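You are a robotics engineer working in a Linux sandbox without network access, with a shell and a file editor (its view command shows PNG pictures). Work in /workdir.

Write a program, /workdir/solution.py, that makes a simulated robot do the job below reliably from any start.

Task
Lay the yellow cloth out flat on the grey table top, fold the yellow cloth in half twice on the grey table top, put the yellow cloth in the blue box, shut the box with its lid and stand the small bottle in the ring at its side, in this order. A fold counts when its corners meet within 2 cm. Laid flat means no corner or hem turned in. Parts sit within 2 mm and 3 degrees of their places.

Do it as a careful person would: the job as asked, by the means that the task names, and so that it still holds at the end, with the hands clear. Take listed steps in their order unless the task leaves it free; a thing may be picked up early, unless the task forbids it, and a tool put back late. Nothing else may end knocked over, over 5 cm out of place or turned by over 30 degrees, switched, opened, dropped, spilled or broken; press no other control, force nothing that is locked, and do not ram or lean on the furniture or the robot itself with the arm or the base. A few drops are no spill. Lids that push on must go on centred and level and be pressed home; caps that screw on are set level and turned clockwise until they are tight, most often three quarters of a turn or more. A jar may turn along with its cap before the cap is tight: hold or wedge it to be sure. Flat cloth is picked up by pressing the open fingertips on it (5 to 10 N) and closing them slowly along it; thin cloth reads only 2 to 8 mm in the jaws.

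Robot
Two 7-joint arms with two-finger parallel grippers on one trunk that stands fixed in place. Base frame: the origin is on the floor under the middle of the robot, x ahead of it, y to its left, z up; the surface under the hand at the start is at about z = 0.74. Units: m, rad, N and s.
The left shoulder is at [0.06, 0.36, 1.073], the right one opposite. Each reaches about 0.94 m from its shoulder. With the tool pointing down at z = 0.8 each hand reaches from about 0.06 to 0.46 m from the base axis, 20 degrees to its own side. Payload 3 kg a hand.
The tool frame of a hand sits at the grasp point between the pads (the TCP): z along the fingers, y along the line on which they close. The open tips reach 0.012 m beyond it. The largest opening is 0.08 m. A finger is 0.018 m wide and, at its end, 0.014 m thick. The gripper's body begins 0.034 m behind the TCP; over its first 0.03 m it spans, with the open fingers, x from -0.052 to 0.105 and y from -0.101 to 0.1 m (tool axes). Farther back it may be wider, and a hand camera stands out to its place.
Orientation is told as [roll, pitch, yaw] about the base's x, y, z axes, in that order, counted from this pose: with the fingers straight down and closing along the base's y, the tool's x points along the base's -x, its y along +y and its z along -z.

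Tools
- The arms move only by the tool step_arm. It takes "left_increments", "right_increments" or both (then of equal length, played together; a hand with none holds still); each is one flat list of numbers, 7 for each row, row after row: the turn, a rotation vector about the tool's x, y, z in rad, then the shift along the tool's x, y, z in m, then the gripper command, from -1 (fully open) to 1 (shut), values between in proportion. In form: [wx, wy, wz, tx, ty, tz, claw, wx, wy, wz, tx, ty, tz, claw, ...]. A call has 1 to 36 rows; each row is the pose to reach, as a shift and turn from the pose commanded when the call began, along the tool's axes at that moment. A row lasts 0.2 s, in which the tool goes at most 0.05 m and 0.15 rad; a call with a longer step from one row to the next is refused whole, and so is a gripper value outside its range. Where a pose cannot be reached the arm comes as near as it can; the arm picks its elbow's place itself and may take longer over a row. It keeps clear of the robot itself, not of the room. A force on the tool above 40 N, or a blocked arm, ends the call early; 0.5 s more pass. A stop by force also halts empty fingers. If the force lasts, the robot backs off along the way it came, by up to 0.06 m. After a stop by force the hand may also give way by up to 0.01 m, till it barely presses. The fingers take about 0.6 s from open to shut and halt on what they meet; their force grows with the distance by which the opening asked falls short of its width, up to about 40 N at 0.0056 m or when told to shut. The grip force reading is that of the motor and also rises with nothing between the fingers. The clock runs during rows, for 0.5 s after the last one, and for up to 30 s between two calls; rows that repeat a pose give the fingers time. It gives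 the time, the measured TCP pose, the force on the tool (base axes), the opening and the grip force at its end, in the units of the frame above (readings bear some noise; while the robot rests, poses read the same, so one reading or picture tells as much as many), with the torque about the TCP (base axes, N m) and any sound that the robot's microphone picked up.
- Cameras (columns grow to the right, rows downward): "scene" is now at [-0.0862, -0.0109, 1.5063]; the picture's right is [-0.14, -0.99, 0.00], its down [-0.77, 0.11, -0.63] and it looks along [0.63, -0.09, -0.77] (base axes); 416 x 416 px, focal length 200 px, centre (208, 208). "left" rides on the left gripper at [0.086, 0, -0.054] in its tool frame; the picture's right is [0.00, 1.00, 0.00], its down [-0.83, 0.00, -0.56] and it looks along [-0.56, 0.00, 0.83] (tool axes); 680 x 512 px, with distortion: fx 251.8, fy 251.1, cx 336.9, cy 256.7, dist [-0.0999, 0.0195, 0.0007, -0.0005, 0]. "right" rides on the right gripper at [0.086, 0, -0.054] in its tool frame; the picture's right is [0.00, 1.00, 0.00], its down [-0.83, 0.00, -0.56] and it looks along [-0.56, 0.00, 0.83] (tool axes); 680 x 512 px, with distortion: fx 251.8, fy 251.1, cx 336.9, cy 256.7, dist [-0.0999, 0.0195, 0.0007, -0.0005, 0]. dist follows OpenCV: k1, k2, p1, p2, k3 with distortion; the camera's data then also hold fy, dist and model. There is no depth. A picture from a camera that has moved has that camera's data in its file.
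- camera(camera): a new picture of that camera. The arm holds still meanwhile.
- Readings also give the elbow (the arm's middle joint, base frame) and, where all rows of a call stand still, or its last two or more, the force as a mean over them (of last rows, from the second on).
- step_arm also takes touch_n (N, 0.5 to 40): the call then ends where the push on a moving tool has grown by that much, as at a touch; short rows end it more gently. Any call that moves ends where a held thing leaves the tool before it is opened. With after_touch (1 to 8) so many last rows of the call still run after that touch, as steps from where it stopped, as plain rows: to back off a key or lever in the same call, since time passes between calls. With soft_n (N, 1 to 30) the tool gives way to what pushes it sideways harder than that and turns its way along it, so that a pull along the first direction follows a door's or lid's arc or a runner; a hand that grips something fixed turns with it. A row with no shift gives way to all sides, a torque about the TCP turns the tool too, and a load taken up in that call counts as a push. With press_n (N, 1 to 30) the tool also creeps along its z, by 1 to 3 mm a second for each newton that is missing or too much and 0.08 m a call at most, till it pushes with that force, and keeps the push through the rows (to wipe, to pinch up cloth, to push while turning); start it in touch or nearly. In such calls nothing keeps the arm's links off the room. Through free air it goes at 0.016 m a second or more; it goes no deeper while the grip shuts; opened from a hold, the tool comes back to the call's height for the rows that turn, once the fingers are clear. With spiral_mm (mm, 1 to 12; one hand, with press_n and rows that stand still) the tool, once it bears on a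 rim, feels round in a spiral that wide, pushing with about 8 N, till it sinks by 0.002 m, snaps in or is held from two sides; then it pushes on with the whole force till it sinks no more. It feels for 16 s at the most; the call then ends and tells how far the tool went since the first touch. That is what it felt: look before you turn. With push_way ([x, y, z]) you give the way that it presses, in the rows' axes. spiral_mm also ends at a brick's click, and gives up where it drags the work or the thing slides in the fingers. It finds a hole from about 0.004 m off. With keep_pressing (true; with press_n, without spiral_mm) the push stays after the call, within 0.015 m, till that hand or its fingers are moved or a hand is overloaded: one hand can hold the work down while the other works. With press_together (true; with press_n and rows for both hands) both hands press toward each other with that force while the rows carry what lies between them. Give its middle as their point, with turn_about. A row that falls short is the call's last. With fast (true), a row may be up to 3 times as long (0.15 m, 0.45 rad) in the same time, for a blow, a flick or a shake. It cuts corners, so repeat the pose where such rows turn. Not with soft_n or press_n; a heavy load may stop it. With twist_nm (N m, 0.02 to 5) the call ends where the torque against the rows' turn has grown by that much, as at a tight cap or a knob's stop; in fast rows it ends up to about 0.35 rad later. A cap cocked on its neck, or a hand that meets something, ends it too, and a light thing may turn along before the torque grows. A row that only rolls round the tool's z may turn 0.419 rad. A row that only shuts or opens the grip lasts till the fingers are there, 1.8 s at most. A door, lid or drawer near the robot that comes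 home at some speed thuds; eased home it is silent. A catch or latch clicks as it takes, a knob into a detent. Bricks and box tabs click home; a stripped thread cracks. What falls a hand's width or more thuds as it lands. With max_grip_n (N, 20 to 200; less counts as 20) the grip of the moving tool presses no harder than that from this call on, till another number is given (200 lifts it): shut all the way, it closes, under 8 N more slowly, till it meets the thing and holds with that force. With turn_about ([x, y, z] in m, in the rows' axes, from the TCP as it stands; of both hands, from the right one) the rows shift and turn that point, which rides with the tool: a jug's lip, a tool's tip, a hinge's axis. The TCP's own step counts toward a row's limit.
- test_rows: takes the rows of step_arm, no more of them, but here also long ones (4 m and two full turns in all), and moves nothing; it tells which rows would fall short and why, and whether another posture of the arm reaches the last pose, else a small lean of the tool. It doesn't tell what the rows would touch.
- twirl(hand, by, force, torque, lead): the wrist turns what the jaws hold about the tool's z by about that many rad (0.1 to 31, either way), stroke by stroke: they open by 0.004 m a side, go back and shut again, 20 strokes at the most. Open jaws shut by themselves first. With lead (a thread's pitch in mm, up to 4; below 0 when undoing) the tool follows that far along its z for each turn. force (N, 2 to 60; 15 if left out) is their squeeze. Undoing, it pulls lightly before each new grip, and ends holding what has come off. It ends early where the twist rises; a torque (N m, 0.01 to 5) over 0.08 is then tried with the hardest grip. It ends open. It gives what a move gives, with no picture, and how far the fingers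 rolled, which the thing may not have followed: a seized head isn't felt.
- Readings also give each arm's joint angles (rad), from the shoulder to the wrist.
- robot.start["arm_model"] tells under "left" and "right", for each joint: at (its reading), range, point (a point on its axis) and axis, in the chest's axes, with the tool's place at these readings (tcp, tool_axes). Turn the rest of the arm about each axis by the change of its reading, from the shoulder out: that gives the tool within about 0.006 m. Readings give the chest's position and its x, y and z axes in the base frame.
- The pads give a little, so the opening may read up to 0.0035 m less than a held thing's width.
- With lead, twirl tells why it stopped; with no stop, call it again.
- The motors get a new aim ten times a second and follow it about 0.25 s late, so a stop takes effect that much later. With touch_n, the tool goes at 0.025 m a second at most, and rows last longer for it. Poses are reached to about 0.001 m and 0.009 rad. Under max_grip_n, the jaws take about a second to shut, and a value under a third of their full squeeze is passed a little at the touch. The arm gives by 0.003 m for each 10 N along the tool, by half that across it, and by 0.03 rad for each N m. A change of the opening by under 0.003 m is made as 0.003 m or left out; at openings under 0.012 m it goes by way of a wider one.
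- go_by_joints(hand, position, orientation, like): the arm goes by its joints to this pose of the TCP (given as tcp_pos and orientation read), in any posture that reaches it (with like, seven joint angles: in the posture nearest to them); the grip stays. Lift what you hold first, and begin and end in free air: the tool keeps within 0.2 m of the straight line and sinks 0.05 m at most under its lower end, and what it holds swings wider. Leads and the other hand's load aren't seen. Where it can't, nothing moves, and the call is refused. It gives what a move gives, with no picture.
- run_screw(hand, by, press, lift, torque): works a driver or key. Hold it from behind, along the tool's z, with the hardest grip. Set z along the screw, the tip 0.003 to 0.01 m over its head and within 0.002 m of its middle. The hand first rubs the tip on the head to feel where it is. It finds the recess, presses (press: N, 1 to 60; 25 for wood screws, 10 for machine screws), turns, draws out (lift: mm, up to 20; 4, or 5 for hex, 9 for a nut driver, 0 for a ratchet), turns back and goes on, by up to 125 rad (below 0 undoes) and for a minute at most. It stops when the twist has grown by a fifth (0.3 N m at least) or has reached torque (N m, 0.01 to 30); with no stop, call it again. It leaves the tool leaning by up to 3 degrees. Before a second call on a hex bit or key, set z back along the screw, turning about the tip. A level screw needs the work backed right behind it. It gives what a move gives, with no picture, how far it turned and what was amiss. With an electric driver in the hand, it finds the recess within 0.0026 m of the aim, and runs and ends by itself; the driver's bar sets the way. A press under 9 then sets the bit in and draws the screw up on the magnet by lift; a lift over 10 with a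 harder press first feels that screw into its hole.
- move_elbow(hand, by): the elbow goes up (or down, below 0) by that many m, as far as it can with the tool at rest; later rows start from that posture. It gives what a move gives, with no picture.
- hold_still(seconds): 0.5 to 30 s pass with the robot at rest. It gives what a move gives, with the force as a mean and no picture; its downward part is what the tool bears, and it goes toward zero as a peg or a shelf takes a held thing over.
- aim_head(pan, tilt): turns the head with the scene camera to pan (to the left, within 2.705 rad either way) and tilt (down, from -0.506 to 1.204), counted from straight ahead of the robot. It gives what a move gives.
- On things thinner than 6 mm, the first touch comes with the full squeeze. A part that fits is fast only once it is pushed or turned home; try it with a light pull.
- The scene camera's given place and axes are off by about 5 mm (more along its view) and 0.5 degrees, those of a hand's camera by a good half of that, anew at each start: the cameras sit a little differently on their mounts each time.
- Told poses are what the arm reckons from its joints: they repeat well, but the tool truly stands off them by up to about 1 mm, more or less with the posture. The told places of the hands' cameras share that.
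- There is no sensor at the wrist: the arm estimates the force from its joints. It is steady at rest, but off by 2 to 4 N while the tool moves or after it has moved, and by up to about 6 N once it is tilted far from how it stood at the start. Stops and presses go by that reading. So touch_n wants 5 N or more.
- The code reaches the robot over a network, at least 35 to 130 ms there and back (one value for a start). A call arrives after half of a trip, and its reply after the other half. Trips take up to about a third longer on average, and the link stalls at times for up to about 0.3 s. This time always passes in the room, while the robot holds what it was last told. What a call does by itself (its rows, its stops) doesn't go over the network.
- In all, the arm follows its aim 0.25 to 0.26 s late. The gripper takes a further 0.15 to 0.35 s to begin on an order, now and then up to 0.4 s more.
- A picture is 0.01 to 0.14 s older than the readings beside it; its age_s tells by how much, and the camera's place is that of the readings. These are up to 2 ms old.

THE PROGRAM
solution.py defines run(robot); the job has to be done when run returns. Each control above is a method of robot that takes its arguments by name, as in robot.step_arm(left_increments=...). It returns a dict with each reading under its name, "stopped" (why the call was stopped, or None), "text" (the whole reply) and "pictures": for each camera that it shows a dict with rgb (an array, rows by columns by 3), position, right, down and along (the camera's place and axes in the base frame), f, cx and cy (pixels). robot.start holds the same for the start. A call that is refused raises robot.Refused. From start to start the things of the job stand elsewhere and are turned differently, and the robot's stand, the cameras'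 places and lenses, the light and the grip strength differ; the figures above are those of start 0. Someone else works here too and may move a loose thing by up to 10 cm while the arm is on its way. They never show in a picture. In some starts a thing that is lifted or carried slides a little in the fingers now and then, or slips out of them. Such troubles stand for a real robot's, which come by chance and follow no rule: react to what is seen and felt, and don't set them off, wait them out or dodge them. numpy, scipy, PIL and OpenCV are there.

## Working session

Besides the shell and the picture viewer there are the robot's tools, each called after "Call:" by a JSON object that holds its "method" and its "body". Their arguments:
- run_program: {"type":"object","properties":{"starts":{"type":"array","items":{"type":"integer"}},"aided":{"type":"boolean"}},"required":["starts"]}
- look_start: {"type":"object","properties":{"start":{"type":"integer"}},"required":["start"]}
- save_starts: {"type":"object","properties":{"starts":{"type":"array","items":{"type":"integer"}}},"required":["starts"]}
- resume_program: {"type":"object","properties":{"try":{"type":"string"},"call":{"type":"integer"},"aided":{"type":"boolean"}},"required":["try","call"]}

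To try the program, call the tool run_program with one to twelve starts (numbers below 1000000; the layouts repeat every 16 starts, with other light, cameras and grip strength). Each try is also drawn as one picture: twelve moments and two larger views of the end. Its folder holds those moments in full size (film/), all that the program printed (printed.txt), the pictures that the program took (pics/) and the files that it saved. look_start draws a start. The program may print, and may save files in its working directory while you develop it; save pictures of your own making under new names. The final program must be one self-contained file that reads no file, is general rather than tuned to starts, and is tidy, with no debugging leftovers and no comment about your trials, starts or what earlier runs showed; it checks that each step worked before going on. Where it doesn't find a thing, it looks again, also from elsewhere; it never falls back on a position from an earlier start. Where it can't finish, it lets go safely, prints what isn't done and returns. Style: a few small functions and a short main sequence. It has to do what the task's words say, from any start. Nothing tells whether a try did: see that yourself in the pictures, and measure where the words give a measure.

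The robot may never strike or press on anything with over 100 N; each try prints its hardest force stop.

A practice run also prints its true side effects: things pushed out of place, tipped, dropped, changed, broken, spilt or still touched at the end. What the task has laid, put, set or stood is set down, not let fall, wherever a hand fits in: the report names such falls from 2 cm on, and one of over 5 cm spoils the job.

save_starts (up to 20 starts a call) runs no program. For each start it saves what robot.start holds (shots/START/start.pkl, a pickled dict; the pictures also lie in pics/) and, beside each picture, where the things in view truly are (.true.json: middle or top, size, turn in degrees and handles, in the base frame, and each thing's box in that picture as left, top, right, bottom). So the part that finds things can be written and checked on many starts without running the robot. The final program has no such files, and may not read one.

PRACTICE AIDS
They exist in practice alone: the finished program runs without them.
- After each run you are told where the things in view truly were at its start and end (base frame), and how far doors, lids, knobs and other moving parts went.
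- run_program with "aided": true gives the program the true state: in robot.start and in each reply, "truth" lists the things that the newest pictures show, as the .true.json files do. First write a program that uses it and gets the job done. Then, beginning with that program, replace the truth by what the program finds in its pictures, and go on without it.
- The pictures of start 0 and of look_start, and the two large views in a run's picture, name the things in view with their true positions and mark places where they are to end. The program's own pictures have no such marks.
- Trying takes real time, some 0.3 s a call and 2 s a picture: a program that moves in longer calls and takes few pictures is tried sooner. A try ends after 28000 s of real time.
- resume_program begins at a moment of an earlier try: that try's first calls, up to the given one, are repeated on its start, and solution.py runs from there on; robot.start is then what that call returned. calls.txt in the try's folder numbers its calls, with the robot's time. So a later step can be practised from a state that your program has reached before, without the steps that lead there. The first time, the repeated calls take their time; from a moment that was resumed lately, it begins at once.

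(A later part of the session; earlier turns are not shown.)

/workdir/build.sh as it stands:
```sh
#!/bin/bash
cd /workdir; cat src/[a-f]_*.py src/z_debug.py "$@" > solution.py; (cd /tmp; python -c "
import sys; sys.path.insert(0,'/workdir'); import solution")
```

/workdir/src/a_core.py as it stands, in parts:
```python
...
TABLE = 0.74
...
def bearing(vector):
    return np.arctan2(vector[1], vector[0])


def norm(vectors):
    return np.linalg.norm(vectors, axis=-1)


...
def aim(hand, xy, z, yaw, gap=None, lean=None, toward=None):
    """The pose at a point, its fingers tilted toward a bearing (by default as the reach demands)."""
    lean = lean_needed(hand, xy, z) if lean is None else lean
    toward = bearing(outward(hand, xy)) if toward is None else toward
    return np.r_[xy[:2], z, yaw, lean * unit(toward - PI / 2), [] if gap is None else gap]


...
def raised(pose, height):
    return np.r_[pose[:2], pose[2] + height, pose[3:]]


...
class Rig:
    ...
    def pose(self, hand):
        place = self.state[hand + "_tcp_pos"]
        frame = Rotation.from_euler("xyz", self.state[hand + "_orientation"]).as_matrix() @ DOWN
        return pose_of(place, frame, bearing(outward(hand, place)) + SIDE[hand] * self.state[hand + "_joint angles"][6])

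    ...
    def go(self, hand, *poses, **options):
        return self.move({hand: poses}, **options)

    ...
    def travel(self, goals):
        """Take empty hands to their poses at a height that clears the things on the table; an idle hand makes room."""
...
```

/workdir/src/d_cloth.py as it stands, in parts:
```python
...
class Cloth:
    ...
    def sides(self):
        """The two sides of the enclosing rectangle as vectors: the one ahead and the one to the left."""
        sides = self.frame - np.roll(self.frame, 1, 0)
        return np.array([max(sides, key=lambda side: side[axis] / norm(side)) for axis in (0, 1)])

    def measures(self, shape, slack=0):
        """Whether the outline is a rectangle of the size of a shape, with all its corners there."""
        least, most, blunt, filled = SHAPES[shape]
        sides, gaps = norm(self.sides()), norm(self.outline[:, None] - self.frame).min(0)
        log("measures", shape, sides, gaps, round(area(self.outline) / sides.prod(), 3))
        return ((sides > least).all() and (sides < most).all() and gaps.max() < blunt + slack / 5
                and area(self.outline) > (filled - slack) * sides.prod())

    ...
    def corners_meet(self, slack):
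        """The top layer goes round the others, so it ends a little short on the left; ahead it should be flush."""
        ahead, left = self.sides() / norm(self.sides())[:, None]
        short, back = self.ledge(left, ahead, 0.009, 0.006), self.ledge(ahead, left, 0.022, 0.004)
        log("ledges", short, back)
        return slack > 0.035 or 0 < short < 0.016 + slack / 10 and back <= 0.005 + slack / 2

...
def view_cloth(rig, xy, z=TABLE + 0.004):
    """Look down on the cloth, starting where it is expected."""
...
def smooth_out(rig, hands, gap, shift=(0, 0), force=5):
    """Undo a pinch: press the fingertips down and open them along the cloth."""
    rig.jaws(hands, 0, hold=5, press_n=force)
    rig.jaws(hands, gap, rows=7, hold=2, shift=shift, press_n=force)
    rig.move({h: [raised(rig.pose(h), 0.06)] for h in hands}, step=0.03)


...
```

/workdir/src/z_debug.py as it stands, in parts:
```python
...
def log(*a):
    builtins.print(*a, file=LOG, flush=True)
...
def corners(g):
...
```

Call:
{"method": "run_program", "body": {"starts": [39,40,41,42,43,44,45,46,48,49], "aided": true}}

```text
start 39: the program ran to its end; ended at 682 s after 327 calls; force stops 0; side effects: none; picture: runs/115_start39/film.png
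truly, at the start (base frame, m): yellow cloth middle [0.542, -0.427, 0.755], its own corners [[0.513, -0.442, 0.743], [0.546, -0.55, 0.745], [0.654, -0.518, 0.743], [0.613, -0.342, 0.743]], 46% lying open; grey table top top [0.597, -0.203, 0.74], turned 90.0 degrees; cloth box top [0.365, -0.699, 0.744], turned -85.0 degrees; blue box middle [0.367, -0.717, 0.762], turned -85.0 degrees; blue lid middle [0.641, -0.644, 0.757], turned -12.0 degrees; small bottle middle [0.575, -0.817, 0.787], turned 84.0 degrees; folded orange t-shirt middle [0.449, -0.165, 0.771], turned -89.0 degrees; folded orange t-shirt middle [0.452, -0.16, 0.75], turned -91.0 degrees; orange t-shirt middle [0.474, 0.234, 0.766], its own corners (two of the hem, then the upper outer ends) [[0.492, 0.227, 0.741], [0.458, 0.285, 0.741], [0.436, 0.321, 0.745], [0.54, 0.161, 0.741]], the middle of its top edge [0.474, 0.349, 0.741], 24% lying open
truly, at the end (base frame, m): yellow cloth middle [0.366, -0.692, 0.758], its own corners [[0.426, -0.62, 0.754], [0.426, -0.616, 0.765], [0.426, -0.629, 0.767], [0.424, -0.626, 0.748]], 26% lying open; grey table top top [0.597, -0.203, 0.74], turned 90.0 degrees; cloth box top [0.365, -0.699, 0.744], turned -85.0 degrees; blue box middle [0.367, -0.717, 0.762], turned -85.0 degrees; blue lid middle [0.365, -0.7, 0.796], turned 6.0 degrees; orange t-shirt middle [0.474, 0.234, 0.766], its own corners (two of the hem, then the upper outer ends) [[0.492, 0.227, 0.741], [0.458, 0.285, 0.741], [0.436, 0.321, 0.745], [0.54, 0.161, 0.741]], the middle of its top edge [0.474, 0.349, 0.741], 24% lying open; folded orange t-shirt middle [0.449, -0.165, 0.771], turned -89.0 degrees; folded orange t-shirt middle [0.452, -0.16, 0.75], turned -91.0 degrees
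box_cloth: what was held left the fingers
All done.

start 40: the program ran to its end; ended at 374 s after 199 calls; force stops 0; side effects: none; picture: runs/115_start40/film.png
truly, at the start (base frame, m): yellow cloth middle [0.511, -0.365, 0.758], its own corners [[0.486, -0.365, 0.743], [0.488, -0.493, 0.746], [0.536, -0.462, 0.763], [0.599, -0.304, 0.743]], 37% lying open; grey table top top [0.647, -0.153, 0.74], turned 90.0 degrees; cloth box top [0.462, -0.658, 0.744], turned 132.0 degrees; blue box middle [0.45, -0.644, 0.762], turned 132.0 degrees; blue lid middle [0.833, -0.705, 0.757], turned -79.0 degrees; small bottle middle [0.651, -0.712, 0.787], turned -26.0 degrees; folded orange t-shirt middle [0.499, -0.115, 0.771], turned -89.0 degrees; folded orange t-shirt middle [0.502, -0.11, 0.75], turned -91.0 degrees; orange t-shirt middle [0.524, 0.284, 0.766], its own corners (two of the hem, then the upper outer ends) [[0.542, 0.277, 0.741], [0.508, 0.335, 0.741], [0.486, 0.371, 0.745], [0.59, 0.211, 0.741]], the middle of its top edge [0.524, 0.399, 0.741], 24% lying open
truly, at the end (base frame, m): yellow cloth middle [0.46, -0.655, 0.756], its own corners [[0.461, -0.556, 0.76], [0.452, -0.563, 0.753], [0.466, -0.564, 0.747], [0.469, -0.567, 0.766]], 27% lying open; grey table top top [0.647, -0.153, 0.74], turned 90.0 degrees; cloth box top [0.462, -0.658, 0.744], turned 132.0 degrees; blue box middle [0.45, -0.644, 0.762], turned 132.0 degrees; blue lid middle [0.461, -0.657, 0.796], turned 132.0 degrees; small bottle middle [0.43, -0.538, 0.791], turned -26.0 degrees; orange t-shirt middle [0.524, 0.284, 0.766], its own corners (two of the hem, then the upper outer ends) [[0.542, 0.277, 0.741], [0.508, 0.335, 0.741], [0.486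, 0.371, 0.745], [0.59, 0.211, 0.741]], the middle of its top edge [0.524, 0.399, 0.741], 24% lying open; folded orange t-shirt middle [0.499, -0.115, 0.771], turned -89.0 degrees; folded orange t-shirt middle [0.502, -0.11, 0.75], turned -91.0 degrees
All done.

start 41: the program ran to its end; ended at 429 s after 240 calls; force stops 0; side effects: none; picture: runs/115_start41/film.png
truly, at the start (base frame, m): yellow cloth middle [0.488, -0.363, 0.758], its own corners [[0.465, -0.372, 0.743], [0.411, -0.449, 0.762], [0.557, -0.471, 0.744], [0.579, -0.287, 0.743]], 39% lying open; grey table top top [0.597, -0.153, 0.74], turned 90.0 degrees; cloth box top [0.392, -0.692, 0.744], turned -88.0 degrees; blue box middle [0.392, -0.71, 0.762], turned -88.0 degrees; blue lid middle [0.755, -0.495, 0.757], turned -115.0 degrees; small bottle middle [0.655, -0.713, 0.787], turned -141.0 degrees; folded orange t-shirt middle [0.449, -0.115, 0.771], turned -89.0 degrees; folded orange t-shirt middle [0.452, -0.11, 0.75], turned -91.0 degrees
truly, at the end (base frame, m): yellow cloth middle [0.391, -0.691, 0.756], its own corners [[0.456, -0.632, 0.767], [0.454, -0.629, 0.749], [0.451, -0.622, 0.755], [0.457, -0.619, 0.762]], 26% lying open; grey table top top [0.597, -0.153, 0.74], turned 90.0 degrees; cloth box top [0.392, -0.692, 0.744], turned -88.0 degrees; blue box middle [0.393, -0.711, 0.762], turned -88.0 degrees; blue lid middle [0.392, -0.693, 0.796], turned -178.0 degrees; small bottle middle [0.342, -0.806, 0.791], turned -147.0 degrees; orange t-shirt middle [0.474, 0.284, 0.766], its own corners (two of the hem, then the upper outer ends) [[0.492, 0.277, 0.741], [0.458, 0.335, 0.741], [0.436, 0.371, 0.745], [0.54, 0.211, 0.741]], the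 middle of its top edge [0.474, 0.399, 0.741], 24% lying open; folded orange t-shirt middle [0.449, -0.115, 0.771], turned -89.0 degrees; folded orange t-shirt middle [0.452, -0.11, 0.75], turned -91.0 degrees
shut_box: the thing is no longer where it was seen
stand_bottle: what was held left the fingers
All done.

start 42: the program ran to its end; ended at 494 s after 245 calls; force stops 0; side effects: none; picture: runs/115_start42/film.png
truly, at the start (base frame, m): yellow cloth middle [0.596, -0.358, 0.758], its own corners [[0.572, -0.369, 0.742], [0.519, -0.45, 0.768], [0.665, -0.46, 0.743], [0.684, -0.279, 0.743]], 39% lying open; grey table top top [0.647, -0.153, 0.74], turned 90.0 degrees; cloth box top [0.41, -0.735, 0.744], turned -97.0 degrees; blue box middle [0.408, -0.753, 0.762], turned -97.0 degrees; blue lid middle [0.773, -0.619, 0.757], turned 19.0 degrees; small bottle middle [0.559, -0.732, 0.787], turned 6.0 degrees; folded orange t-shirt middle [0.499, -0.115, 0.771], turned -89.0 degrees; folded orange t-shirt middle [0.502, -0.11, 0.75], turned -91.0 degrees; orange t-shirt middle [0.524, 0.284, 0.766], its own corners (two of the hem, then the upper outer ends) [[0.542, 0.277, 0.741], [0.508, 0.335, 0.741], [0.486, 0.371, 0.745], [0.59, 0.211, 0.741]], the middle of its top edge [0.524, 0.399, 0.741], 24% lying open
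truly, at the end (base frame, m): yellow cloth middle [0.412, -0.731, 0.757], its own corners [[0.489, -0.68, 0.752], [0.486, -0.676, 0.747], [0.49, -0.696, 0.768], [0.49, -0.68, 0.759]], 26% lying open; grey table top top [0.647, -0.153, 0.74], turned 90.0 degrees; cloth box top [0.41, -0.735, 0.744], turned -97.0 degrees; blue box middle [0.408, -0.753, 0.762], turned -97.0 degrees; blue lid middle [0.41, -0.735, 0.796], turned -7.0 degrees; small bottle middle [0.341, -0.838, 0.791], turned 6.0 degrees; orange t-shirt middle [0.524, 0.284, 0.766], its own corners (two of the hem, then the upper outer ends) [[0.542, 0.277, 0.741], [0.508, 0.335, 0.741], [0.486, 0.371, 0.745], [0.59, 0.211, 0.741]], the middle of its top edge [0.524, 0.399, 0.741], 24% lying open; folded orange t-shirt middle [0.499, -0.115, 0.771], turned -89.0 degrees; folded orange t-shirt middle [0.502, -0.11, 0.75], turned -91.0 degrees
All done.

start 43: the program ran to its end; ended at 405 s after 220 calls; force stops 0; side effects: none; picture: runs/115_start43/film.png
truly, at the start (base frame, m): yellow cloth middle [0.515, -0.414, 0.756], its own corners [[0.49, -0.421, 0.742], [0.518, -0.537, 0.744], [0.591, -0.512, 0.743], [0.595, -0.34, 0.743]], 42% lying open; grey table top top [0.597, -0.153, 0.74], turned 90.0 degrees; cloth box top [0.373, -0.67, 0.744], turned -90.0 degrees; blue box middle [0.373, -0.689, 0.762], turned -90.0 degrees; blue lid middle [0.637, -0.72, 0.757], turned -139.0 degrees; small bottle middle [0.359, -0.841, 0.787], turned -95.0 degrees; folded orange t-shirt middle [0.449, -0.115, 0.771], turned -89.0 degrees; folded orange t-shirt middle [0.452, -0.11, 0.75], turned -91.0 degrees
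truly, at the end (base frame, m): yellow cloth middle [0.375, -0.666, 0.756], its own corners [[0.441, -0.611, 0.768], [0.443, -0.607, 0.747], [0.442, -0.599, 0.752], [0.445, -0.594, 0.757]], 27% lying open; grey table top top [0.597, -0.153, 0.74], turned 90.0 degrees; cloth box top [0.373, -0.671, 0.744], turned -90.0 degrees; blue box middle [0.373, -0.689, 0.762], turned -90.0 degrees; blue lid middle [0.372, -0.671, 0.796], turned 179.0 degrees; small bottle middle [0.318, -0.782, 0.791], turned -95.0 degrees; orange t-shirt middle [0.474, 0.284, 0.766], its own corners (two of the hem, then the upper outer ends) [[0.492, 0.277, 0.741], [0.458, 0.335, 0.741], [0.436, 0.371, 0.745], [0.54, 0.211, 0.741]], the middle of its top edge [0.474, 0.399, 0.741], 24% lying open; folded orange t-shirt middle [0.449, -0.115, 0.771], turned -89.0 degrees; folded orange t-shirt middle [0.452, -0.11, 0.75], turned -91.0 degrees
shut_box: the thing has moved
All done.

start 44: the program ran to its end; ended at 440 s after 226 calls; force stops 0; side effects: none; picture: runs/115_start44/film.png
truly, at the start (base frame, m): yellow cloth middle [0.563, -0.373, 0.756], its own corners [[0.538, -0.378, 0.742], [0.55, -0.5, 0.745], [0.629, -0.478, 0.743], [0.65, -0.287, 0.743]], 41% lying open; grey table top top [0.647, -0.153, 0.74], turned 90.0 degrees; cloth box top [0.484, -0.71, 0.744], turned -89.0 degrees; blue box middle [0.484, -0.728, 0.762], turned -89.0 degrees; blue lid middle [0.754, -0.56, 0.757], turned -27.0 degrees; small bottle middle [0.685, -0.728, 0.787], turned -130.0 degrees; folded orange t-shirt middle [0.499, -0.115, 0.771], turned -89.0 degrees; folded orange t-shirt middle [0.502, -0.11, 0.75], turned -91.0 degrees
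truly, at the end (base frame, m): yellow cloth middle [0.483, -0.694, 0.759], its own corners [[0.553, -0.625, 0.756], [0.538, -0.625, 0.752], [0.552, -0.643, 0.747], [0.55, -0.64, 0.771]], 25% lying open; grey table top top [0.647, -0.153, 0.74], turned 90.0 degrees; cloth box top [0.484, -0.71, 0.744], turned -89.0 degrees; blue box middle [0.484, -0.728, 0.762], turned -89.0 degrees; blue lid middle [0.484, -0.708, 0.796], turned -89.0 degrees; small bottle middle [0.432, -0.823, 0.791], turned -130.0 degrees; orange t-shirt middle [0.524, 0.284, 0.766], its own corners (two of the hem, then the upper outer ends) [[0.542, 0.277, 0.741], [0.508, 0.335, 0.741], [0.486, 0.371, 0.745], [0.59, 0.211, 0.741]], the middle of its top edge [0.524, 0.399, 0.741], 24% lying open; folded orange t-shirt middle [0.499, -0.115, 0.771], turned -89.0 degrees; folded orange t-shirt middle [0.502, -0.11, 0.75], turned -91.0 degrees
box_cloth: what was held left the fingers
All done.

start 45: the program ran to its end; ended at 491 s after 254 calls; force stops 0; side effects: none; picture: runs/115_start45/film.png
truly, at the start (base frame, m): yellow cloth middle [0.457, -0.388, 0.756], its own corners [[0.441, -0.403, 0.743], [0.465, -0.511, 0.744], [0.531, -0.479, 0.743], [0.537, -0.308, 0.743]], 41% lying open; grey table top top [0.597, -0.153, 0.74], turned 90.0 degrees; cloth box top [0.417, -0.704, 0.744], turned -89.0 degrees; blue box middle [0.417, -0.723, 0.762], turned -89.0 degrees; blue lid middle [0.752, -0.613, 0.757], turned 141.0 degrees; small bottle middle [0.625, -0.805, 0.787], turned 152.0 degrees; folded orange t-shirt middle [0.449, -0.115, 0.771], turned -89.0 degrees; folded orange t-shirt middle [0.452, -0.11, 0.75], turned -91.0 degrees
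truly, at the end (base frame, m): yellow cloth middle [0.416, -0.707, 0.758], its own corners [[0.482, -0.641, 0.756], [0.484, -0.651, 0.762], [0.483, -0.642, 0.747], [0.471, -0.639, 0.753]], 25% lying open; grey table top top [0.597, -0.153, 0.74], turned 90.0 degrees; cloth box top [0.416, -0.704, 0.744], turned -89.0 degrees; blue box middle [0.417, -0.722, 0.762], turned -89.0 degrees; blue lid middle [0.417, -0.703, 0.796], turned 90.0 degrees; small bottle middle [0.363, -0.816, 0.791], turned 152.0 degrees; orange t-shirt middle [0.474, 0.284, 0.766], its own corners (two of the hem, then the upper outer ends) [[0.492, 0.277, 0.741], [0.458, 0.335, 0.741], [0.436, 0.371, 0.745], [0.54, 0.211, 0.741]], the middle of its top edge [0.474, 0.399, 0.741], 24% lying open; folded orange t-shirt middle [0.449, -0.115, 0.771], turned -89.0 degrees; folded orange t-shirt middle [0.452, -0.11, 0.75], turned -91.0 degrees
box_cloth: what was held left the fingers
box_cloth: the pinch caught no cloth
box_cloth: the pinch caught no cloth
box_cloth: what was held left the fingers
All done.

start 46: the program ran to its end; ended at 419 s after 233 calls; force stops 0; side effects: none; picture: runs/115_start46/film.png
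truly, at the start (base frame, m): yellow cloth middle [0.523, -0.395, 0.755], its own corners [[0.494, -0.409, 0.743], [0.527, -0.517, 0.745], [0.635, -0.485, 0.743], [0.595, -0.308, 0.743]], 45% lying open; grey table top top [0.597, -0.153, 0.74], turned 90.0 degrees; cloth box top [0.42, -0.621, 0.744], turned -91.0 degrees; blue box middle [0.42, -0.639, 0.762], turned -91.0 degrees; blue lid middle [0.683, -0.687, 0.757], turned 95.0 degrees; small bottle middle [0.43, -0.821, 0.787], turned 77.0 degrees; folded orange t-shirt middle [0.449, -0.115, 0.771], turned -89.0 degrees; folded orange t-shirt middle [0.452, -0.11, 0.75], turned -91.0 degrees
truly, at the end (base frame, m): yellow cloth middle [0.422, -0.614, 0.758], its own corners [[0.492, -0.568, 0.766], [0.479, -0.551, 0.75], [0.489, -0.554, 0.755], [0.491, -0.55, 0.762]], 25% lying open; grey table top top [0.597, -0.153, 0.74], turned 90.0 degrees; cloth box top [0.42, -0.621, 0.744], turned -91.0 degrees; blue box middle [0.42, -0.639, 0.762], turned -91.0 degrees; blue lid middle [0.419, -0.622, 0.796], turned 89.0 degrees; small bottle middle [0.364, -0.731, 0.791], turned 77.0 degrees; orange t-shirt middle [0.474, 0.284, 0.766], its own corners (two of the hem, then the upper outer ends) [[0.492, 0.277, 0.741], [0.458, 0.335, 0.741], [0.436, 0.371, 0.745], [0.54, 0.211, 0.741]], the middle of its top edge [0.474, 0.399, 0.741], 24% lying open; folded orange t-shirt middle [0.449, -0.115, 0.771], turned -89.0 degrees; folded orange t-shirt middle [0.452, -0.11, 0.75], turned -91.0 degrees
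box_cloth: what was held left the fingers
shut_box: the thing has moved
All done.

start 48: the program ran to its end; ended at 1544 s after 717 calls; force stops 0; side effects: none; picture: runs/115_start48/film.png
truly, at the start (base frame, m): yellow cloth middle [0.488, -0.413, 0.758], its own corners [[0.465, -0.422, 0.743], [0.411, -0.499, 0.762], [0.557, -0.521, 0.744], [0.579, -0.337, 0.743]], 39% lying open; grey table top top [0.597, -0.203, 0.74], turned 90.0 degrees; cloth box top [0.375, -0.664, 0.744], turned -115.0 degrees; blue box middle [0.367, -0.68, 0.762], turned -115.0 degrees; blue lid middle [0.745, -0.683, 0.757], turned -16.0 degrees; small bottle middle [0.562, -0.783, 0.787], turned 96.0 degrees; folded orange t-shirt middle [0.449, -0.165, 0.771], turned -89.0 degrees; folded orange t-shirt middle [0.452, -0.16, 0.75], turned -91.0 degrees; orange t-shirt middle [0.474, 0.234, 0.766], its own corners (two of the hem, then the upper outer ends) [[0.492, 0.227, 0.741], [0.458, 0.285, 0.741], [0.436, 0.321, 0.745], [0.54, 0.161, 0.741]], the middle of its top edge [0.474, 0.349, 0.741], 24% lying open
truly, at the end (base frame, m): yellow cloth middle [0.373, -0.667, 0.756], its own corners [[0.463, -0.631, 0.756], [0.456, -0.639, 0.765], [0.461, -0.635, 0.747], [0.453, -0.625, 0.753]], 26% lying open; grey table top top [0.597, -0.203, 0.74], turned 90.0 degrees; cloth box top [0.375, -0.664, 0.744], turned -115.0 degrees; blue box middle [0.367, -0.681, 0.762], turned -115.0 degrees; blue lid middle [0.374, -0.664, 0.796], turned -25.0 degrees; orange t-shirt middle [0.474, 0.234, 0.766], its own corners (two of the hem, then the upper outer ends) [[0.492, 0.227, 0.741], [0.458, 0.285, 0.741], [0.436, 0.321, 0.745], [0.54, 0.161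, 0.741]], the middle of its top edge [0.474, 0.349, 0.741], 24% lying open; folded orange t-shirt middle [0.442, -0.166, 0.771], turned -87.0 degrees; folded orange t-shirt middle [0.446, -0.161, 0.75], turned -90.0 degrees
box_cloth: what was held left the fingers
box_cloth: the pinch caught no cloth
box_cloth: the pinch caught no cloth
box_cloth: the pinch caught no cloth
box_cloth: the pinch caught no cloth
box_cloth: the pinch caught no cloth
box_cloth: what was held left the fingers
All done.

start 49: the program ran to its end; ended at 1370 s after 598 calls; force stops 0; side effects: none; picture: runs/115_start49/film.png
truly, at the start (base frame, m): yellow cloth middle [0.488, -0.363, 0.758], its own corners [[0.465, -0.372, 0.743], [0.411, -0.449, 0.762], [0.557, -0.471, 0.744], [0.579, -0.287, 0.743]], 39% lying open; grey table top top [0.597, -0.153, 0.74], turned 90.0 degrees; cloth box top [0.382, -0.667, 0.744], turned -94.0 degrees; blue box middle [0.381, -0.685, 0.762], turned -94.0 degrees; blue lid middle [0.738, -0.51, 0.757], turned 63.0 degrees; small bottle middle [0.55, -0.825, 0.787], turned -90.0 degrees; folded orange t-shirt middle [0.449, -0.115, 0.771], turned -89.0 degrees; folded orange t-shirt middle [0.452, -0.11, 0.75], turned -91.0 degrees
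truly, at the end (base frame, m): yellow cloth middle [0.383, -0.663, 0.756], its own corners [[0.458, -0.614, 0.764], [0.456, -0.6, 0.759], [0.448, -0.602, 0.753], [0.455, -0.605, 0.747]], 27% lying open; grey table top top [0.597, -0.153, 0.74], turned 90.0 degrees; cloth box top [0.384, -0.671, 0.744], turned -93.0 degrees; blue box middle [0.383, -0.689, 0.762], turned -93.0 degrees; blue lid middle [0.384, -0.67, 0.796], turned -3.0 degrees; orange t-shirt middle [0.474, 0.284, 0.766], its own corners (two of the hem, then the upper outer ends) [[0.492, 0.277, 0.741], [0.458, 0.335, 0.741], [0.436, 0.371, 0.745], [0.54, 0.211, 0.741]], the middle of its top edge [0.474, 0.399, 0.741], 24% lying open; folded orange t-shirt middle [0.449, -0.115, 0.771], turned -89.0 degrees; folded orange t-shirt middle [0.452, -0.11, 0.75], turned -91.0 degrees
box_cloth: what was held left the fingers
box_cloth: what was held left the fingers
All done.
```

```bash
cd /workdir/dev; python f2f.py ../runs/115_*; for s in 39 40 41 42 43 44 45 46 48 49; do echo == $s; grep -E "^(ROUND 2|measures boxed|measures folded twice|ledges)" ../runs/115_start$s/log.txt | cut -c1-170; done
```

```text
115_start39 35 0.1229 0.06 strip R (5,6,4) L (0,5,6) mid outer (45,-25,-24) inner (48,-25,-11) end (-3,-8,24) (1,4,24) (0,2,10) d 11 0.0099
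115_start40 19 0.1196 0.061 strip R (9,12,5) L (-9,6,8) mid outer (40,-21,-27) inner (49,-24,-3) end (4,-6,25) (10,6,17) (-4,4,9) d 11 0.0083
115_start41 19 0.1218 0.06 strip R (6,13,8) L (-7,6,8) mid outer (44,-27,-19) inner (52,-22,-4) end (2,-8,25) (6,0,20) (-4,4,10) d 8 0.0084
115_start42 25 0.1207 0.06 strip R (-5,6,18) L (0,0,12) mid outer (50,-22,-24) inner (46,-25,-5) end (7,-11,25) (2,4,14) (1,0,9) d 15 0.0084
115_start43 19 0.1185 0.0635 strip R (9,10,9) L (-1,7,5) mid outer (46,-22,-13) inner (44,-27,3) end (-1,-8,22) (4,8,13) (0,2,8) d 16 0.0084
115_start44 22 0.1292 0.06 strip R (6,11,8) L (-9,5,12) mid outer (45,-26,-17) inner (44,-32,-1) end (4,-6,24) (10,8,14) (-4,2,9) d 14 0.007
115_start45 28 0.121 0.06 strip R (-2,13,10) L (-14,5,14) mid outer (47,-29,-20) inner (52,-21,-4) end (8,-10,19) (5,1,14) (-6,3,10) d 11 0.0084
115_start46 21 0.1175 0.0658 strip R (2,7,13) L (-1,3,6) mid outer (54,-20,-15) inner (52,-24,1) end (5,-16,25) (6,0,13) (0,0,9) d 17 0.0087
115_start48 19 0.1188 0.0627 strip R (9,11,7) L (-2,7,5) mid outer (46,-20,-20) inner (48,-25,-3) end (-2,-5,23) (4,10,17) (0,2,8) d 15 0.008
115_start48 46 0.1209 0.06 strip R (9,15,12) L (-8,7,4) mid outer (38,-19,-23) inner (48,-17,-2) end (-8,-6,28) (0,4,21) (-4,4,8) d 11 0.008
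115_start48 68 0.1178 0.0651 strip R (7,11,5) L (-5,8,7) mid outer (46,-20,-14) inner (42,-27,0) end (-10,-6,22) (-2,10,18) (-2,2,10) d 16 0.008
115_start48 87 0.1241 0.06 strip R (5,13,13) L (-12,6,13) mid outer (42,-22,-25) inner (52,-19,-1) end (4,-7,22) (6,3,15) (-5,3,11) d 10 0.0088
115_start49 36 0.1252 0.06 strip R (0,7,6) L (0,3,5) mid outer (56,-9,-24) inner (54,-20,-15) end (8,-6,24) (6,18,15) (0,0,8) d 25 0.008
115_start49 57 0.1243 0.06 strip R (12,12,7) L (-8,4,7) mid outer (43,-18,-24) inner (51,-22,3) end (-2,-2,26) (8,7,14) (-4,2,8) d 9 0.0087
115_start49 74 0.124 0.06 strip R (-4,10,16) L (-12,4,15) mid outer (53,-24,-20) inner (45,-26,-4) end (13,-8,22) (7,6,12) (-4,2,9) d 14 0.008
== 39
ROUND 2 524 PACK 11 [ 1  4 24] [-3 -8 24] [ 0  2 10] [ 0 -2  4]
measures folded twice [0.1483 0.1438] [0.0105 0.0044 0.0033 0.0042] 0.946
ledges 0.0115 0.0
ROUND 2 573 PACK 13 [ 1 -6 27] [ 1  7 25] [ 1  3 14] [-1 -3  8]
measures boxed [0.1507 0.1393] [0.0068 0.006  0.0091 0.0073] 0.931
ledges 0.0115 0.0
== 40
ROUND 2 203 PACK 14 [ 4 -6 25] [10  6 17] [-4  4  9] [ 4 -4  3]
measures folded twice [0.1473 0.145 ] [0.0084 0.0135 0.0053 0.0056] 0.938
ledges 0.0105 0.0
ROUND 2 252 PACK 17 [10 -4 26] [ 2  8 20] [-7  0 13] [7 0 7]
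measures boxed [0.1471 0.14  ] [0.007  0.0091 0.006  0.005 ] 0.942
ledges 0.0135 0.0
== 41
ROUND 2 204 PACK 13 [ 2 -8 25] [ 6  0 20] [-4  4 10] [ 4 -4  4]
measures folded twice [0.1477 0.1413] [0.0087 0.0064 0.0054 0.0032] 0.951
ledges 0.0095 0.0
ROUND 2 256 PACK 13 [ 4 -6 27] [ 4  6 22] [-2  4 15] [ 2 -4  9]
measures boxed [0.1444 0.1437] [0.0076 0.0079 0.0056 0.0032] 0.953
ledges 0.0095 0.0
== 42
ROUND 2 329 PACK 15 [  7 -11  25] [ 2  4 14] [1 0 9] [-1  0  3]
measures folded twice [0.153 0.142] [0.0092 0.0081 0.0112 0.0042] 0.929
ledges 0.0145 0.0
ROUND 2 381 PACK 20 [  2 -18  28] [ 2 -2 19] [ 2 -2 12] [-2  2  7]
measures boxed [0.1552 0.1396] [0.0094 0.0081 0.0163 0.0098] 0.913
ledges 0.0135 0.0
== 43
ROUND 2 212 PACK 16 [-1 -8 22] [ 4  8 13] [0 2 8] [ 0 -2  3]
measures folded twice [0.1488 0.1442] [0.0136 0.0044 0.0048 0.0055] 0.934
ledges 0.0135 0.0
ROUND 2 263 PACK 16 [-2 -8 28] [ 2  8 17] [ 0  4 12] [ 0 -4  7]
measures boxed [0.143 0.145] [0.0086 0.0076 0.0028 0.0089] 0.947
ledges 0.0115 0.0
== 44
ROUND 2 282 PACK 14 [ 4 -6 24] [10  8 14] [-4  2  9] [ 4 -2  3]
measures folded twice [0.15  0.148] [0.0139 0.0042 0.0078 0.0126] 0.925
ledges 0.0135 0.0
ROUND 2 331 PACK 22 [ 5 -6 31] [ 8  9 16] [-7  9 12] [ 7 -9  7]
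measures boxed [0.1563 0.1353] [0.0091 0.0123 0.0171 0.0123] 0.903
ledges 0.0125 0.0
== 45
ROUND 2 333 PACK 19 [  8 -10  19] [ 5  1 14] [-6  3 10] [ 6 -3  3]
measures folded twice [0.1455 0.1404] [0.0032 0.0079 0.0066 0.0096] 0.954
ledges 0.0115 0.0
ROUND 2 383 PACK 17 [  7 -10  22] [ 5  0 17] [-6  2 13] [ 6 -2  7]
measures boxed [0.1547 0.1354] [0.0032 0.0069 0.0171 0.0187] 0.889
ledges 0.0095 0.0
== 46
ROUND 2 237 PACK 17 [  5 -16  25] [ 6  0 13] [0 0 9] [0 0 3]
measures folded twice [0.1534 0.1408] [0.0121 0.0069 0.01   0.0037] 0.94
ledges 0.0145 0.0
ROUND 2 286 PACK 20 [  7 -15  25] [ 8  2 21] [ 5 -2 15] [-5  2 10]
measures boxed [0.1535 0.1324] [0.0082 0.0132 0.0139 0.0059] 0.894
ledges 0.0155 0.0
== 48
ROUND 2 213 PACK 16 [-2 -5 23] [ 4 10 17] [0 2 8] [ 0 -2  3]
measures folded twice [0.1479 0.1466] [0.016  0.0036 0.0027 0.0074] 0.921
ROUND 2 694 PACK 13 [-8 -6 28] [ 0  4 21] [-4  4  8] [ 4 -4  3]
measures folded twice [0.145  0.1404] [0.0045 0.0069 0.0047 0.0055] 0.941
ledges 0.0095 0.0065
ROUND 2 1064 PACK 17 [-10  -6  22] [-2 10 18] [-2  2 10] [ 2 -2  3]
measures folded twice [0.147 0.145] [0.0064 0.0117 0.0028 0.005 ] 0.934
ledges 0.0155 0.0055
ROUND 2 1364 PACK 13 [ 4 -7 22] [ 6  3 15] [-5  3 11] [ 5 -3  3]
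measures folded twice [0.145 0.14 ] [0.0078 0.0057 0.0058 0.0067] 0.961
ledges 0.0095 0.0
ROUND 2 1414 PACK 14 [-1 -9 25] [ 6 -1 16] [-4  5 13] [ 4 -5  7]
measures boxed [0.1413 0.1431] [0.0061 0.0067 0.0065 0.0054] 0.945
ledges 0.0075 0.0
== 49
ROUND 2 574 PACK 25 [ 8 -6 24] [ 6 18 15] [0 0 8] [0 0 3]
measures folded twice [0.1535 0.1542] [0.0156 0.0061 0.0094 0.02  ] 0.905
ROUND 2 916 PACK 12 [-2 -2 26] [ 8  7 14] [-4  2  8] [ 4 -2  3]
measures folded twice [0.149 0.145] [0.0089 0.0134 0.0042 0.0064] 0.932
ledges 0.0085 0.0065
ROUND 2 1186 PACK 19 [13 -8 22] [ 7  6 12] [-4  2  9] [ 4 -2  3]
measures folded twice [0.1536 0.1453] [0.0098 0.0072 0.0127 0.01  ] 0.932
ledges 0.0135 0.0
ROUND 2 1235 PACK 16 [  7 -10  24] [ 4  4 19] [-4  2 13] [ 4 -2  7]
measures boxed [0.1463 0.1451] [0.0077 0.0068 0.0086 0.0073] 0.94
ledges 0.0115 0.0
```

```bash
cd /workdir/dev; cat packs.py; F=""; for s in 39 41 42 44 45 46; do for k in "measures folded twice" "measures boxed"; do n=$(awk -v k="$k" '/^  shot/{s=$2} index($0,k)==1{r=s} END{print r}' ../runs/115_start$s/log.txt); F="$F $(ls ../runs/115_start$s/s$(printf %03d $n)*)"; done; done; echo $F > /tmp/files; python packs.py 4 $F; for s in 41 44; do awk '/^measures folded twice/{n=NR} {L[NR]=$0} /^measures boxed/{e=NR} END{for(i=n;i<=e;i++)print L[i]}' ../runs/115_start$s/log.txt | grep -E "pinch|smooth|set_folded|carry|hover" | cut -c1-130; done
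```

```text
from vis import *
import sys,os
# packs.py cols files... : magnified top views of the cloth with true corners
ims=[]
for f in sys.argv[2:]:
    d=load(f); t=truth(d,'yellow cloth'); c=t['centre']; res=float(os.environ.get("RES",.0007))
    W=float(os.environ.get("W",.11)); box=(c[0]-.11,c[0]+.11,c[1]-W,c[1]+W); im=ortho(d['pic'],0.755,*box,res).copy()
    im=cv2.convertScaleAbs(im,alpha=min(2.0,130/np.median(im)))
    for k,q in enumerate(t['own_corners']):
        e=d['pic']['position']; q=np.array(q); q=e+(q-e)*(0.755-e[2])/(q[2]-e[2])
        p=(int((box[3]-q[1])/res),int((box[1]-q[0])/res)); cv2.circle(im,p,2,(255,0,0),1); cv2.putText(im,str(k),(p[0]+3,p[1]),0,.35,(255,0,0))
    cv2.putText(im,'/'.join(f.split('/')[-2:])[:16],(2,12),0,.42,(0,255,0)); ims.append(im)
sheet(ims,int(sys.argv[1]))
t=225.8 pinch R [ 0.709 -0.049  0.823 -0.023  0.003 -0.   ] F=[0.7, -0.5, -0.7] w=0.0802 gf=0 E=[ 0.35 -0.29  1.21] q=[ 0.1  0.9  
t=229.2 pinch R [ 0.71  -0.051  0.769 -0.024  0.005 -0.002] F=[1.0, -0.3, 2.7] w=0.0802 gf=0 E=[ 0.36 -0.29  1.18] q=[ 0.1  1.   0
t=231.2 pinch R [ 0.71  -0.05   0.764 -0.023  0.009 -0.005] F=[-2.4, -3.2, 15.3] w=0.0798 gf=0 E=[ 0.36 -0.29  1.18] q=[ 0.1  1.  
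t=235.3 pinch R [ 0.712 -0.049  0.766 -0.022  0.007 -0.011] F=[0.8, 0.7, 16.1] w=0.0182 gf=34 E=[ 0.36 -0.29  1.18] q=[ 0.1  1.   
t=236.1 pinch R [ 0.71  -0.051  0.772 -0.023  0.002 -0.002] F=[0.2, 0.2, -0.1] w=0.0175 gf=32 E=[ 0.36 -0.29  1.18] q=[ 0.1  1.   
t=241.7 carry_folded R [ 0.402 -0.612  0.901  0.049 -0.004  0.005] F=[0.6, 0.1, 0.3] w=0.0175 gf=30 E=[ 0.12 -0.4   1.39] q=[-0.9 
hover [0.001  0.0004 0.     0.0008 0.     0.    ] 0.6483870967741936
t=242.8 set_folded R [ 0.402 -0.609  0.836  0.054 -0.     0.   ] F=[0.5, -0.7, -0.3] w=0.0175 gf=30 E=[ 0.15 -0.44  1.37] q=[-0.9 
t=248.4 set_folded R [ 0.392 -0.694  0.774  0.054  0.    -0.001] F=[0.3, -0.4, 4.8] w=0.0171 gf=30 E=[ 0.18 -0.52  1.33] q=[-1.   
t=250.2 smooth_out R [ 0.393 -0.694  0.772  0.054  0.    -0.003] F=[-0.6, -0.1, 7.3] w=0.0171 gf=30 E=[ 0.18 -0.52  1.33] q=[-1.  
t=252.6 smooth_out R [ 0.393 -0.708  0.769  0.058  0.007 -0.002] F=[0.8, 1.3, 6.9] w=0.0798 gf=0 E=[ 0.18 -0.53  1.32] q=[-1.   0.
t=253.5 smooth_out R [ 0.392 -0.707  0.825  0.054  0.005 -0.004] F=[1.3, -0.1, 0.6] w=0.0802 gf=0 E=[ 0.16 -0.5   1.35] q=[-1.1  0
t=300.4 pinch R [ 0.75  -0.043  0.822 -0.002  0.009 -0.   ] F=[1.4, 0.0, 0.0] w=0.0796 gf=0 E=[ 0.35 -0.26  1.18] q=[ 0.2  1.   0.
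t=303.8 pinch R [ 0.749 -0.044  0.771 -0.004 -0.004  0.   ] F=[2.1, 0.0, 6.2] w=0.0799 gf=0 E=[ 0.36 -0.26  1.14] q=[ 0.3  1.1  0.
t=305.7 pinch R [ 0.751 -0.043  0.763 -0.002  0.007 -0.005] F=[-2.0, -0.5, 14.5] w=0.0794 gf=0 E=[ 0.36 -0.26  1.14] q=[ 0.3  1.1 
t=309.5 pinch R [ 0.751 -0.042  0.764  0.005  0.    -0.01 ] F=[0.6, 1.0, 14.9] w=0.0207 gf=22 E=[ 0.36 -0.26  1.14] q=[ 0.3  1.1  
t=310.9 pinch R [ 0.749 -0.044  0.77  -0.002 -0.004  0.002] F=[2.3, 1.2, 2.8] w=0.0187 gf=23 E=[ 0.36 -0.26  1.14] q=[ 0.3  1.1  0
t=316.5 carry_folded R [ 0.496 -0.627  0.9    0.019 -0.     0.002] F=[1.5, 0.6, -0.2] w=0.0185 gf=22 E=[ 0.17 -0.43  1.37] q=[-0.6
hover [-0.      0.0004  0.      0.0013  0.      0.    ] 0.6870967741935484
t=317.6 set_folded R [ 0.497 -0.626  0.837  0.026  0.    -0.005] F=[1.7, 1.1, -0.3] w=0.0185 gf=23 E=[ 0.21 -0.46  1.35] q=[-0.6  
t=323.5 set_folded R [ 0.484 -0.709  0.776  0.023 -0.     0.002] F=[1.1, 0.1, 3.3] w=0.0185 gf=22 E=[ 0.23 -0.52  1.3 ] q=[-0.7  0
t=325.3 smooth_out R [ 0.483 -0.709  0.773  0.023 -0.002 -0.   ] F=[1.5, 0.0, 7.6] w=0.0185 gf=22 E=[ 0.24 -0.52  1.3 ] q=[-0.7  0
t=327.7 smooth_out R [ 0.484 -0.723  0.768  0.023  0.003  0.003] F=[1.0, 2.5, 7.1] w=0.0801 gf=0 E=[ 0.24 -0.52  1.29] q=[-0.8  0.
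t=328.6 smooth_out R [ 0.483 -0.723  0.825  0.023 -0.004  0.004] F=[0.9, 0.8, 0.4] w=0.0801 gf=0 E=[ 0.21 -0.5   1.32] q=[-0.8  0.
```

View /tmp/m.png

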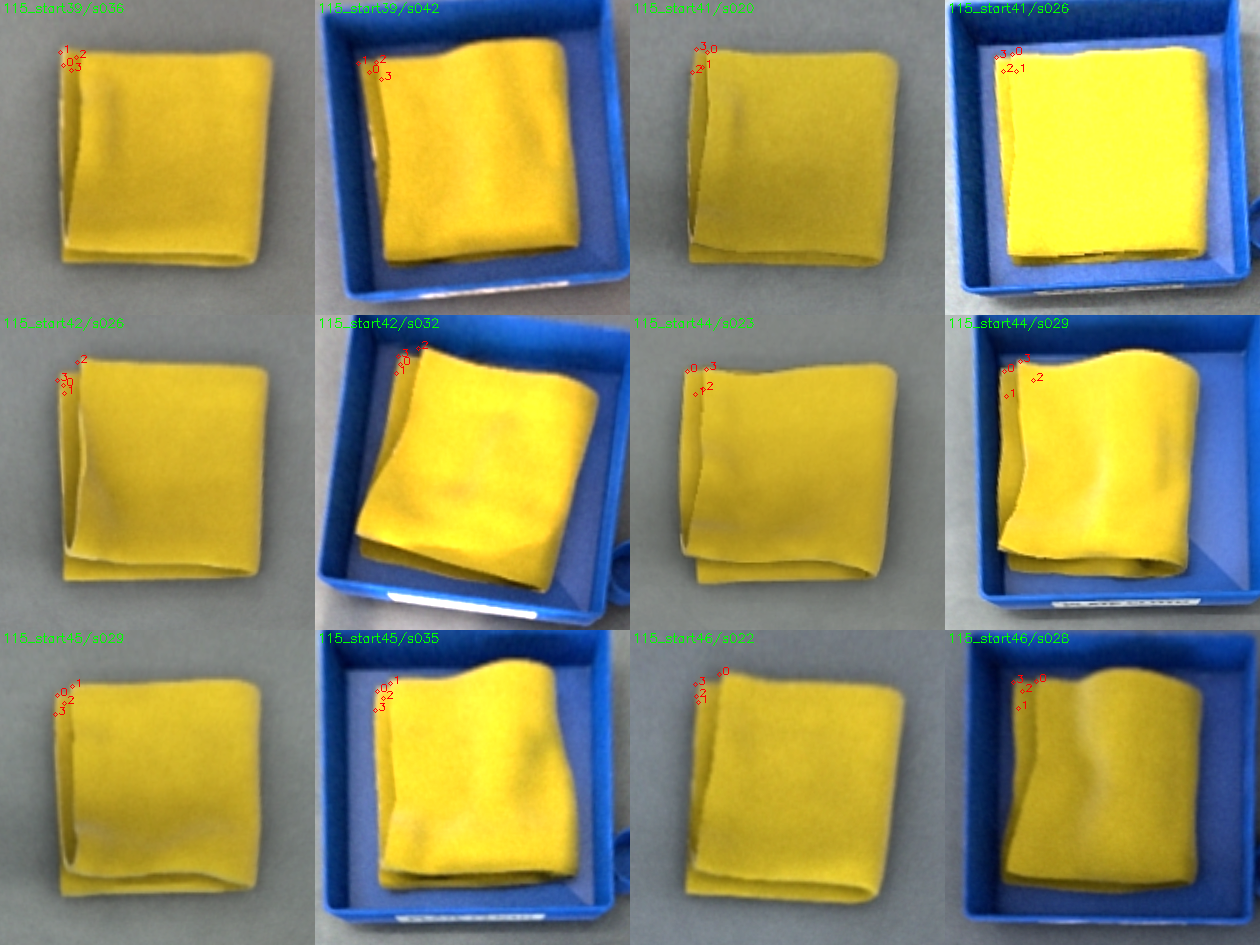

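```bash
cd /workdir; for s in 42 44 45 46; do t=$(awk '/^measures boxed/{print r} / smooth_out /{r=$1}' runs/115_start$s/log.txt | tail -1); echo $s $t; t=${t#t=}; grep -n -A2 -E " ${t%.*}\.[0-9]* s" runs/115_start$s/calls.txt | cut -c1-120; done; head -5 runs/115_start44/calls.txt | cut -c1-150; cat dev/e35.py
```

```text
42 t=378.4
165:165 378.4 s step_arm
166-166 379.4 s step_arm
167-167 381.0 s step_arm
44 t=328.6
150:150 328.6 s step_arm
151-151 329.6 s step_arm
152-152 331.0 s step_arm
45 t=380.1
178:178 380.1 s step_arm
179-179 381.1 s step_arm
180-180 382.6 s step_arm
46 t=282.3
134:134 282.3 s step_arm
135-135 283.2 s step_arm
136-136 284.7 s go_by_joints
1 1.2 s aim_head
2 4.7 s step_arm
3 7.1 s go_by_joints
4 10.0 s step_arm
5 10.1 s camera

def run(robot):
    g = Rig(robot); known = {}
    g.park(*SIDE); xy = search(g, "cloth", see_cloth, TABLE)
    for n in range(6):
        try:
            c = view_cloth(g, xy); xy = c.centre
            h, p, way = best_tip(c); poses = {h: p}; force = 9
            g.travel({h: np.r_[p[:2], 0.82, p[3:6], GAP]})
            g.move({h: [np.r_[p[:2], 0.76, p[3:6]]]}, step=0.004, touch_n=10)
            g.jaws(poses, GAP, hold=6, press_n=force)
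            g.jaws(poses, 0, rows=3, hold=1, press_n=force, max_grip_n=40)
            say = lambda t: log("RES", n, t, g.width(h), g.state[h + "_grip_force"], g.state["clock"])
            say("first")
            for k in [(n + i) % 3 for i in range(3)]:
                if g.state[h + "_grip_force"] > 14: break
                if k == 0: g.jaws(poses, 0, hold=2, max_grip_n=200); say("max200")
                if k == 1: g.gap[h] = 0.001; g.jaws(poses, 0.001, hold=3); say("1mm"); g.jaws(poses, 0, hold=3); say("1mm-0")
                if k == 2: g.jaws(poses, 0, hold=2, max_grip_n=25); say("max25")
            g.go(h, raised(g.pose(h), 0.1)); say("lifted")
            g.go(h, raised(g.pose(h), -0.08)); unpinch(g, [h])
        except Failed as why:
            log("RES", why); let_go(g)
```

```bash
cd /workdir; cat > dev/e36.py <<'E'

def run(robot):
    g = Rig(robot); xy = g.pose("right")[:2]
    for n in range(3):
        c = view_cloth(g, xy, TABLE + 0.018); xy = c.centre
        log("ROUND", 2, corners(g)); c.measures("boxed"); c.corners_meet(0)
        if n == 2: break
        ahead, left = c.sides()
        spot = c.centre + left * (0.04 / norm(left) - 0.5) + ahead * 0.22
        p = aim("right", spot, 0.82, bearing(ahead), 0)
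        g.travel({"right": p})
        g.go("right", raised(p, -0.045), step=0.005, touch_n=8)
        smooth_out(g, ["right"], 0.04, force=9)
E
./build.sh dev/e36.py
```

```text
(no output)
```

Call:
{"method": "resume_program", "body": {"try": "115_start44", "call": 150, "aided": true}}

```text
start 44: the program ran to its end; ended at 356 s after 19 calls; force stops 0; side effects: none; picture: runs/116_start44/film.png
truly, at the start (base frame, m): yellow cloth middle [0.563, -0.373, 0.756], its own corners [[0.538, -0.378, 0.742], [0.55, -0.5, 0.745], [0.629, -0.478, 0.743], [0.65, -0.287, 0.743]], 41% lying open; grey table top top [0.647, -0.153, 0.74], turned 90.0 degrees; cloth box top [0.484, -0.71, 0.744], turned -89.0 degrees; blue box middle [0.484, -0.728, 0.762], turned -89.0 degrees; blue lid middle [0.754, -0.56, 0.757], turned -27.0 degrees; small bottle middle [0.685, -0.728, 0.787], turned -130.0 degrees; folded orange t-shirt middle [0.499, -0.115, 0.771], turned -89.0 degrees; folded orange t-shirt middle [0.502, -0.11, 0.75], turned -91.0 degrees
truly, at the end (base frame, m): yellow cloth middle [0.485, -0.689, 0.756], its own corners [[0.553, -0.621, 0.756], [0.539, -0.621, 0.749], [0.551, -0.629, 0.748], [0.553, -0.632, 0.774]], 27% lying open; grey table top top [0.647, -0.153, 0.74], turned 90.0 degrees; cloth box top [0.484, -0.71, 0.744], turned -89.0 degrees; blue box middle [0.484, -0.728, 0.762], turned -89.0 degrees; blue lid middle [0.754, -0.56, 0.757], turned -27.0 degrees; small bottle middle [0.685, -0.728, 0.787], turned -130.0 degrees; orange t-shirt middle [0.524, 0.284, 0.766], its own corners (two of the hem, then the upper outer ends) [[0.542, 0.277, 0.741], [0.508, 0.335, 0.741], [0.486, 0.371, 0.745],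 [0.59, 0.211, 0.741]], the middle of its top edge [0.524, 0.399, 0.741], 24% lying open
```

Call:
{"method": "resume_program", "body": {"try": "115_start46", "call": 134, "aided": true}}

```text
start 46: the program ran to its end; ended at 312 s after 21 calls; force stops 0; side effects: none; picture: runs/117_start46/film.png
truly, at the start (base frame, m): yellow cloth middle [0.523, -0.395, 0.755], its own corners [[0.494, -0.409, 0.743], [0.527, -0.517, 0.745], [0.635, -0.485, 0.743], [0.595, -0.308, 0.743]], 45% lying open; grey table top top [0.597, -0.153, 0.74], turned 90.0 degrees; cloth box top [0.42, -0.621, 0.744], turned -91.0 degrees; blue box middle [0.42, -0.639, 0.762], turned -91.0 degrees; blue lid middle [0.683, -0.687, 0.757], turned 95.0 degrees; small bottle middle [0.43, -0.821, 0.787], turned 77.0 degrees; folded orange t-shirt middle [0.449, -0.115, 0.771], turned -89.0 degrees; folded orange t-shirt middle [0.452, -0.11, 0.75], turned -91.0 degrees
truly, at the end (base frame, m): yellow cloth middle [0.422, -0.611, 0.756], its own corners [[0.494, -0.564, 0.767], [0.479, -0.543, 0.75], [0.489, -0.547, 0.755], [0.491, -0.543, 0.761]], 26% lying open; grey table top top [0.597, -0.153, 0.74], turned 90.0 degrees; cloth box top [0.42, -0.621, 0.744], turned -91.0 degrees; blue box middle [0.42, -0.639, 0.762], turned -91.0 degrees; blue lid middle [0.683, -0.687, 0.757], turned 95.0 degrees; small bottle middle [0.43, -0.821, 0.787], turned 77.0 degrees; orange t-shirt middle [0.474, 0.284, 0.766], its own corners (two of the hem, then the upper outer ends) [[0.492, 0.277, 0.741], [0.458, 0.335, 0.741], [0.436, 0.371, 0.745], [0.54, 0.211, 0.741]], the middle of its top edge [0.474, 0.399, 0.741], 24% lying open
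```

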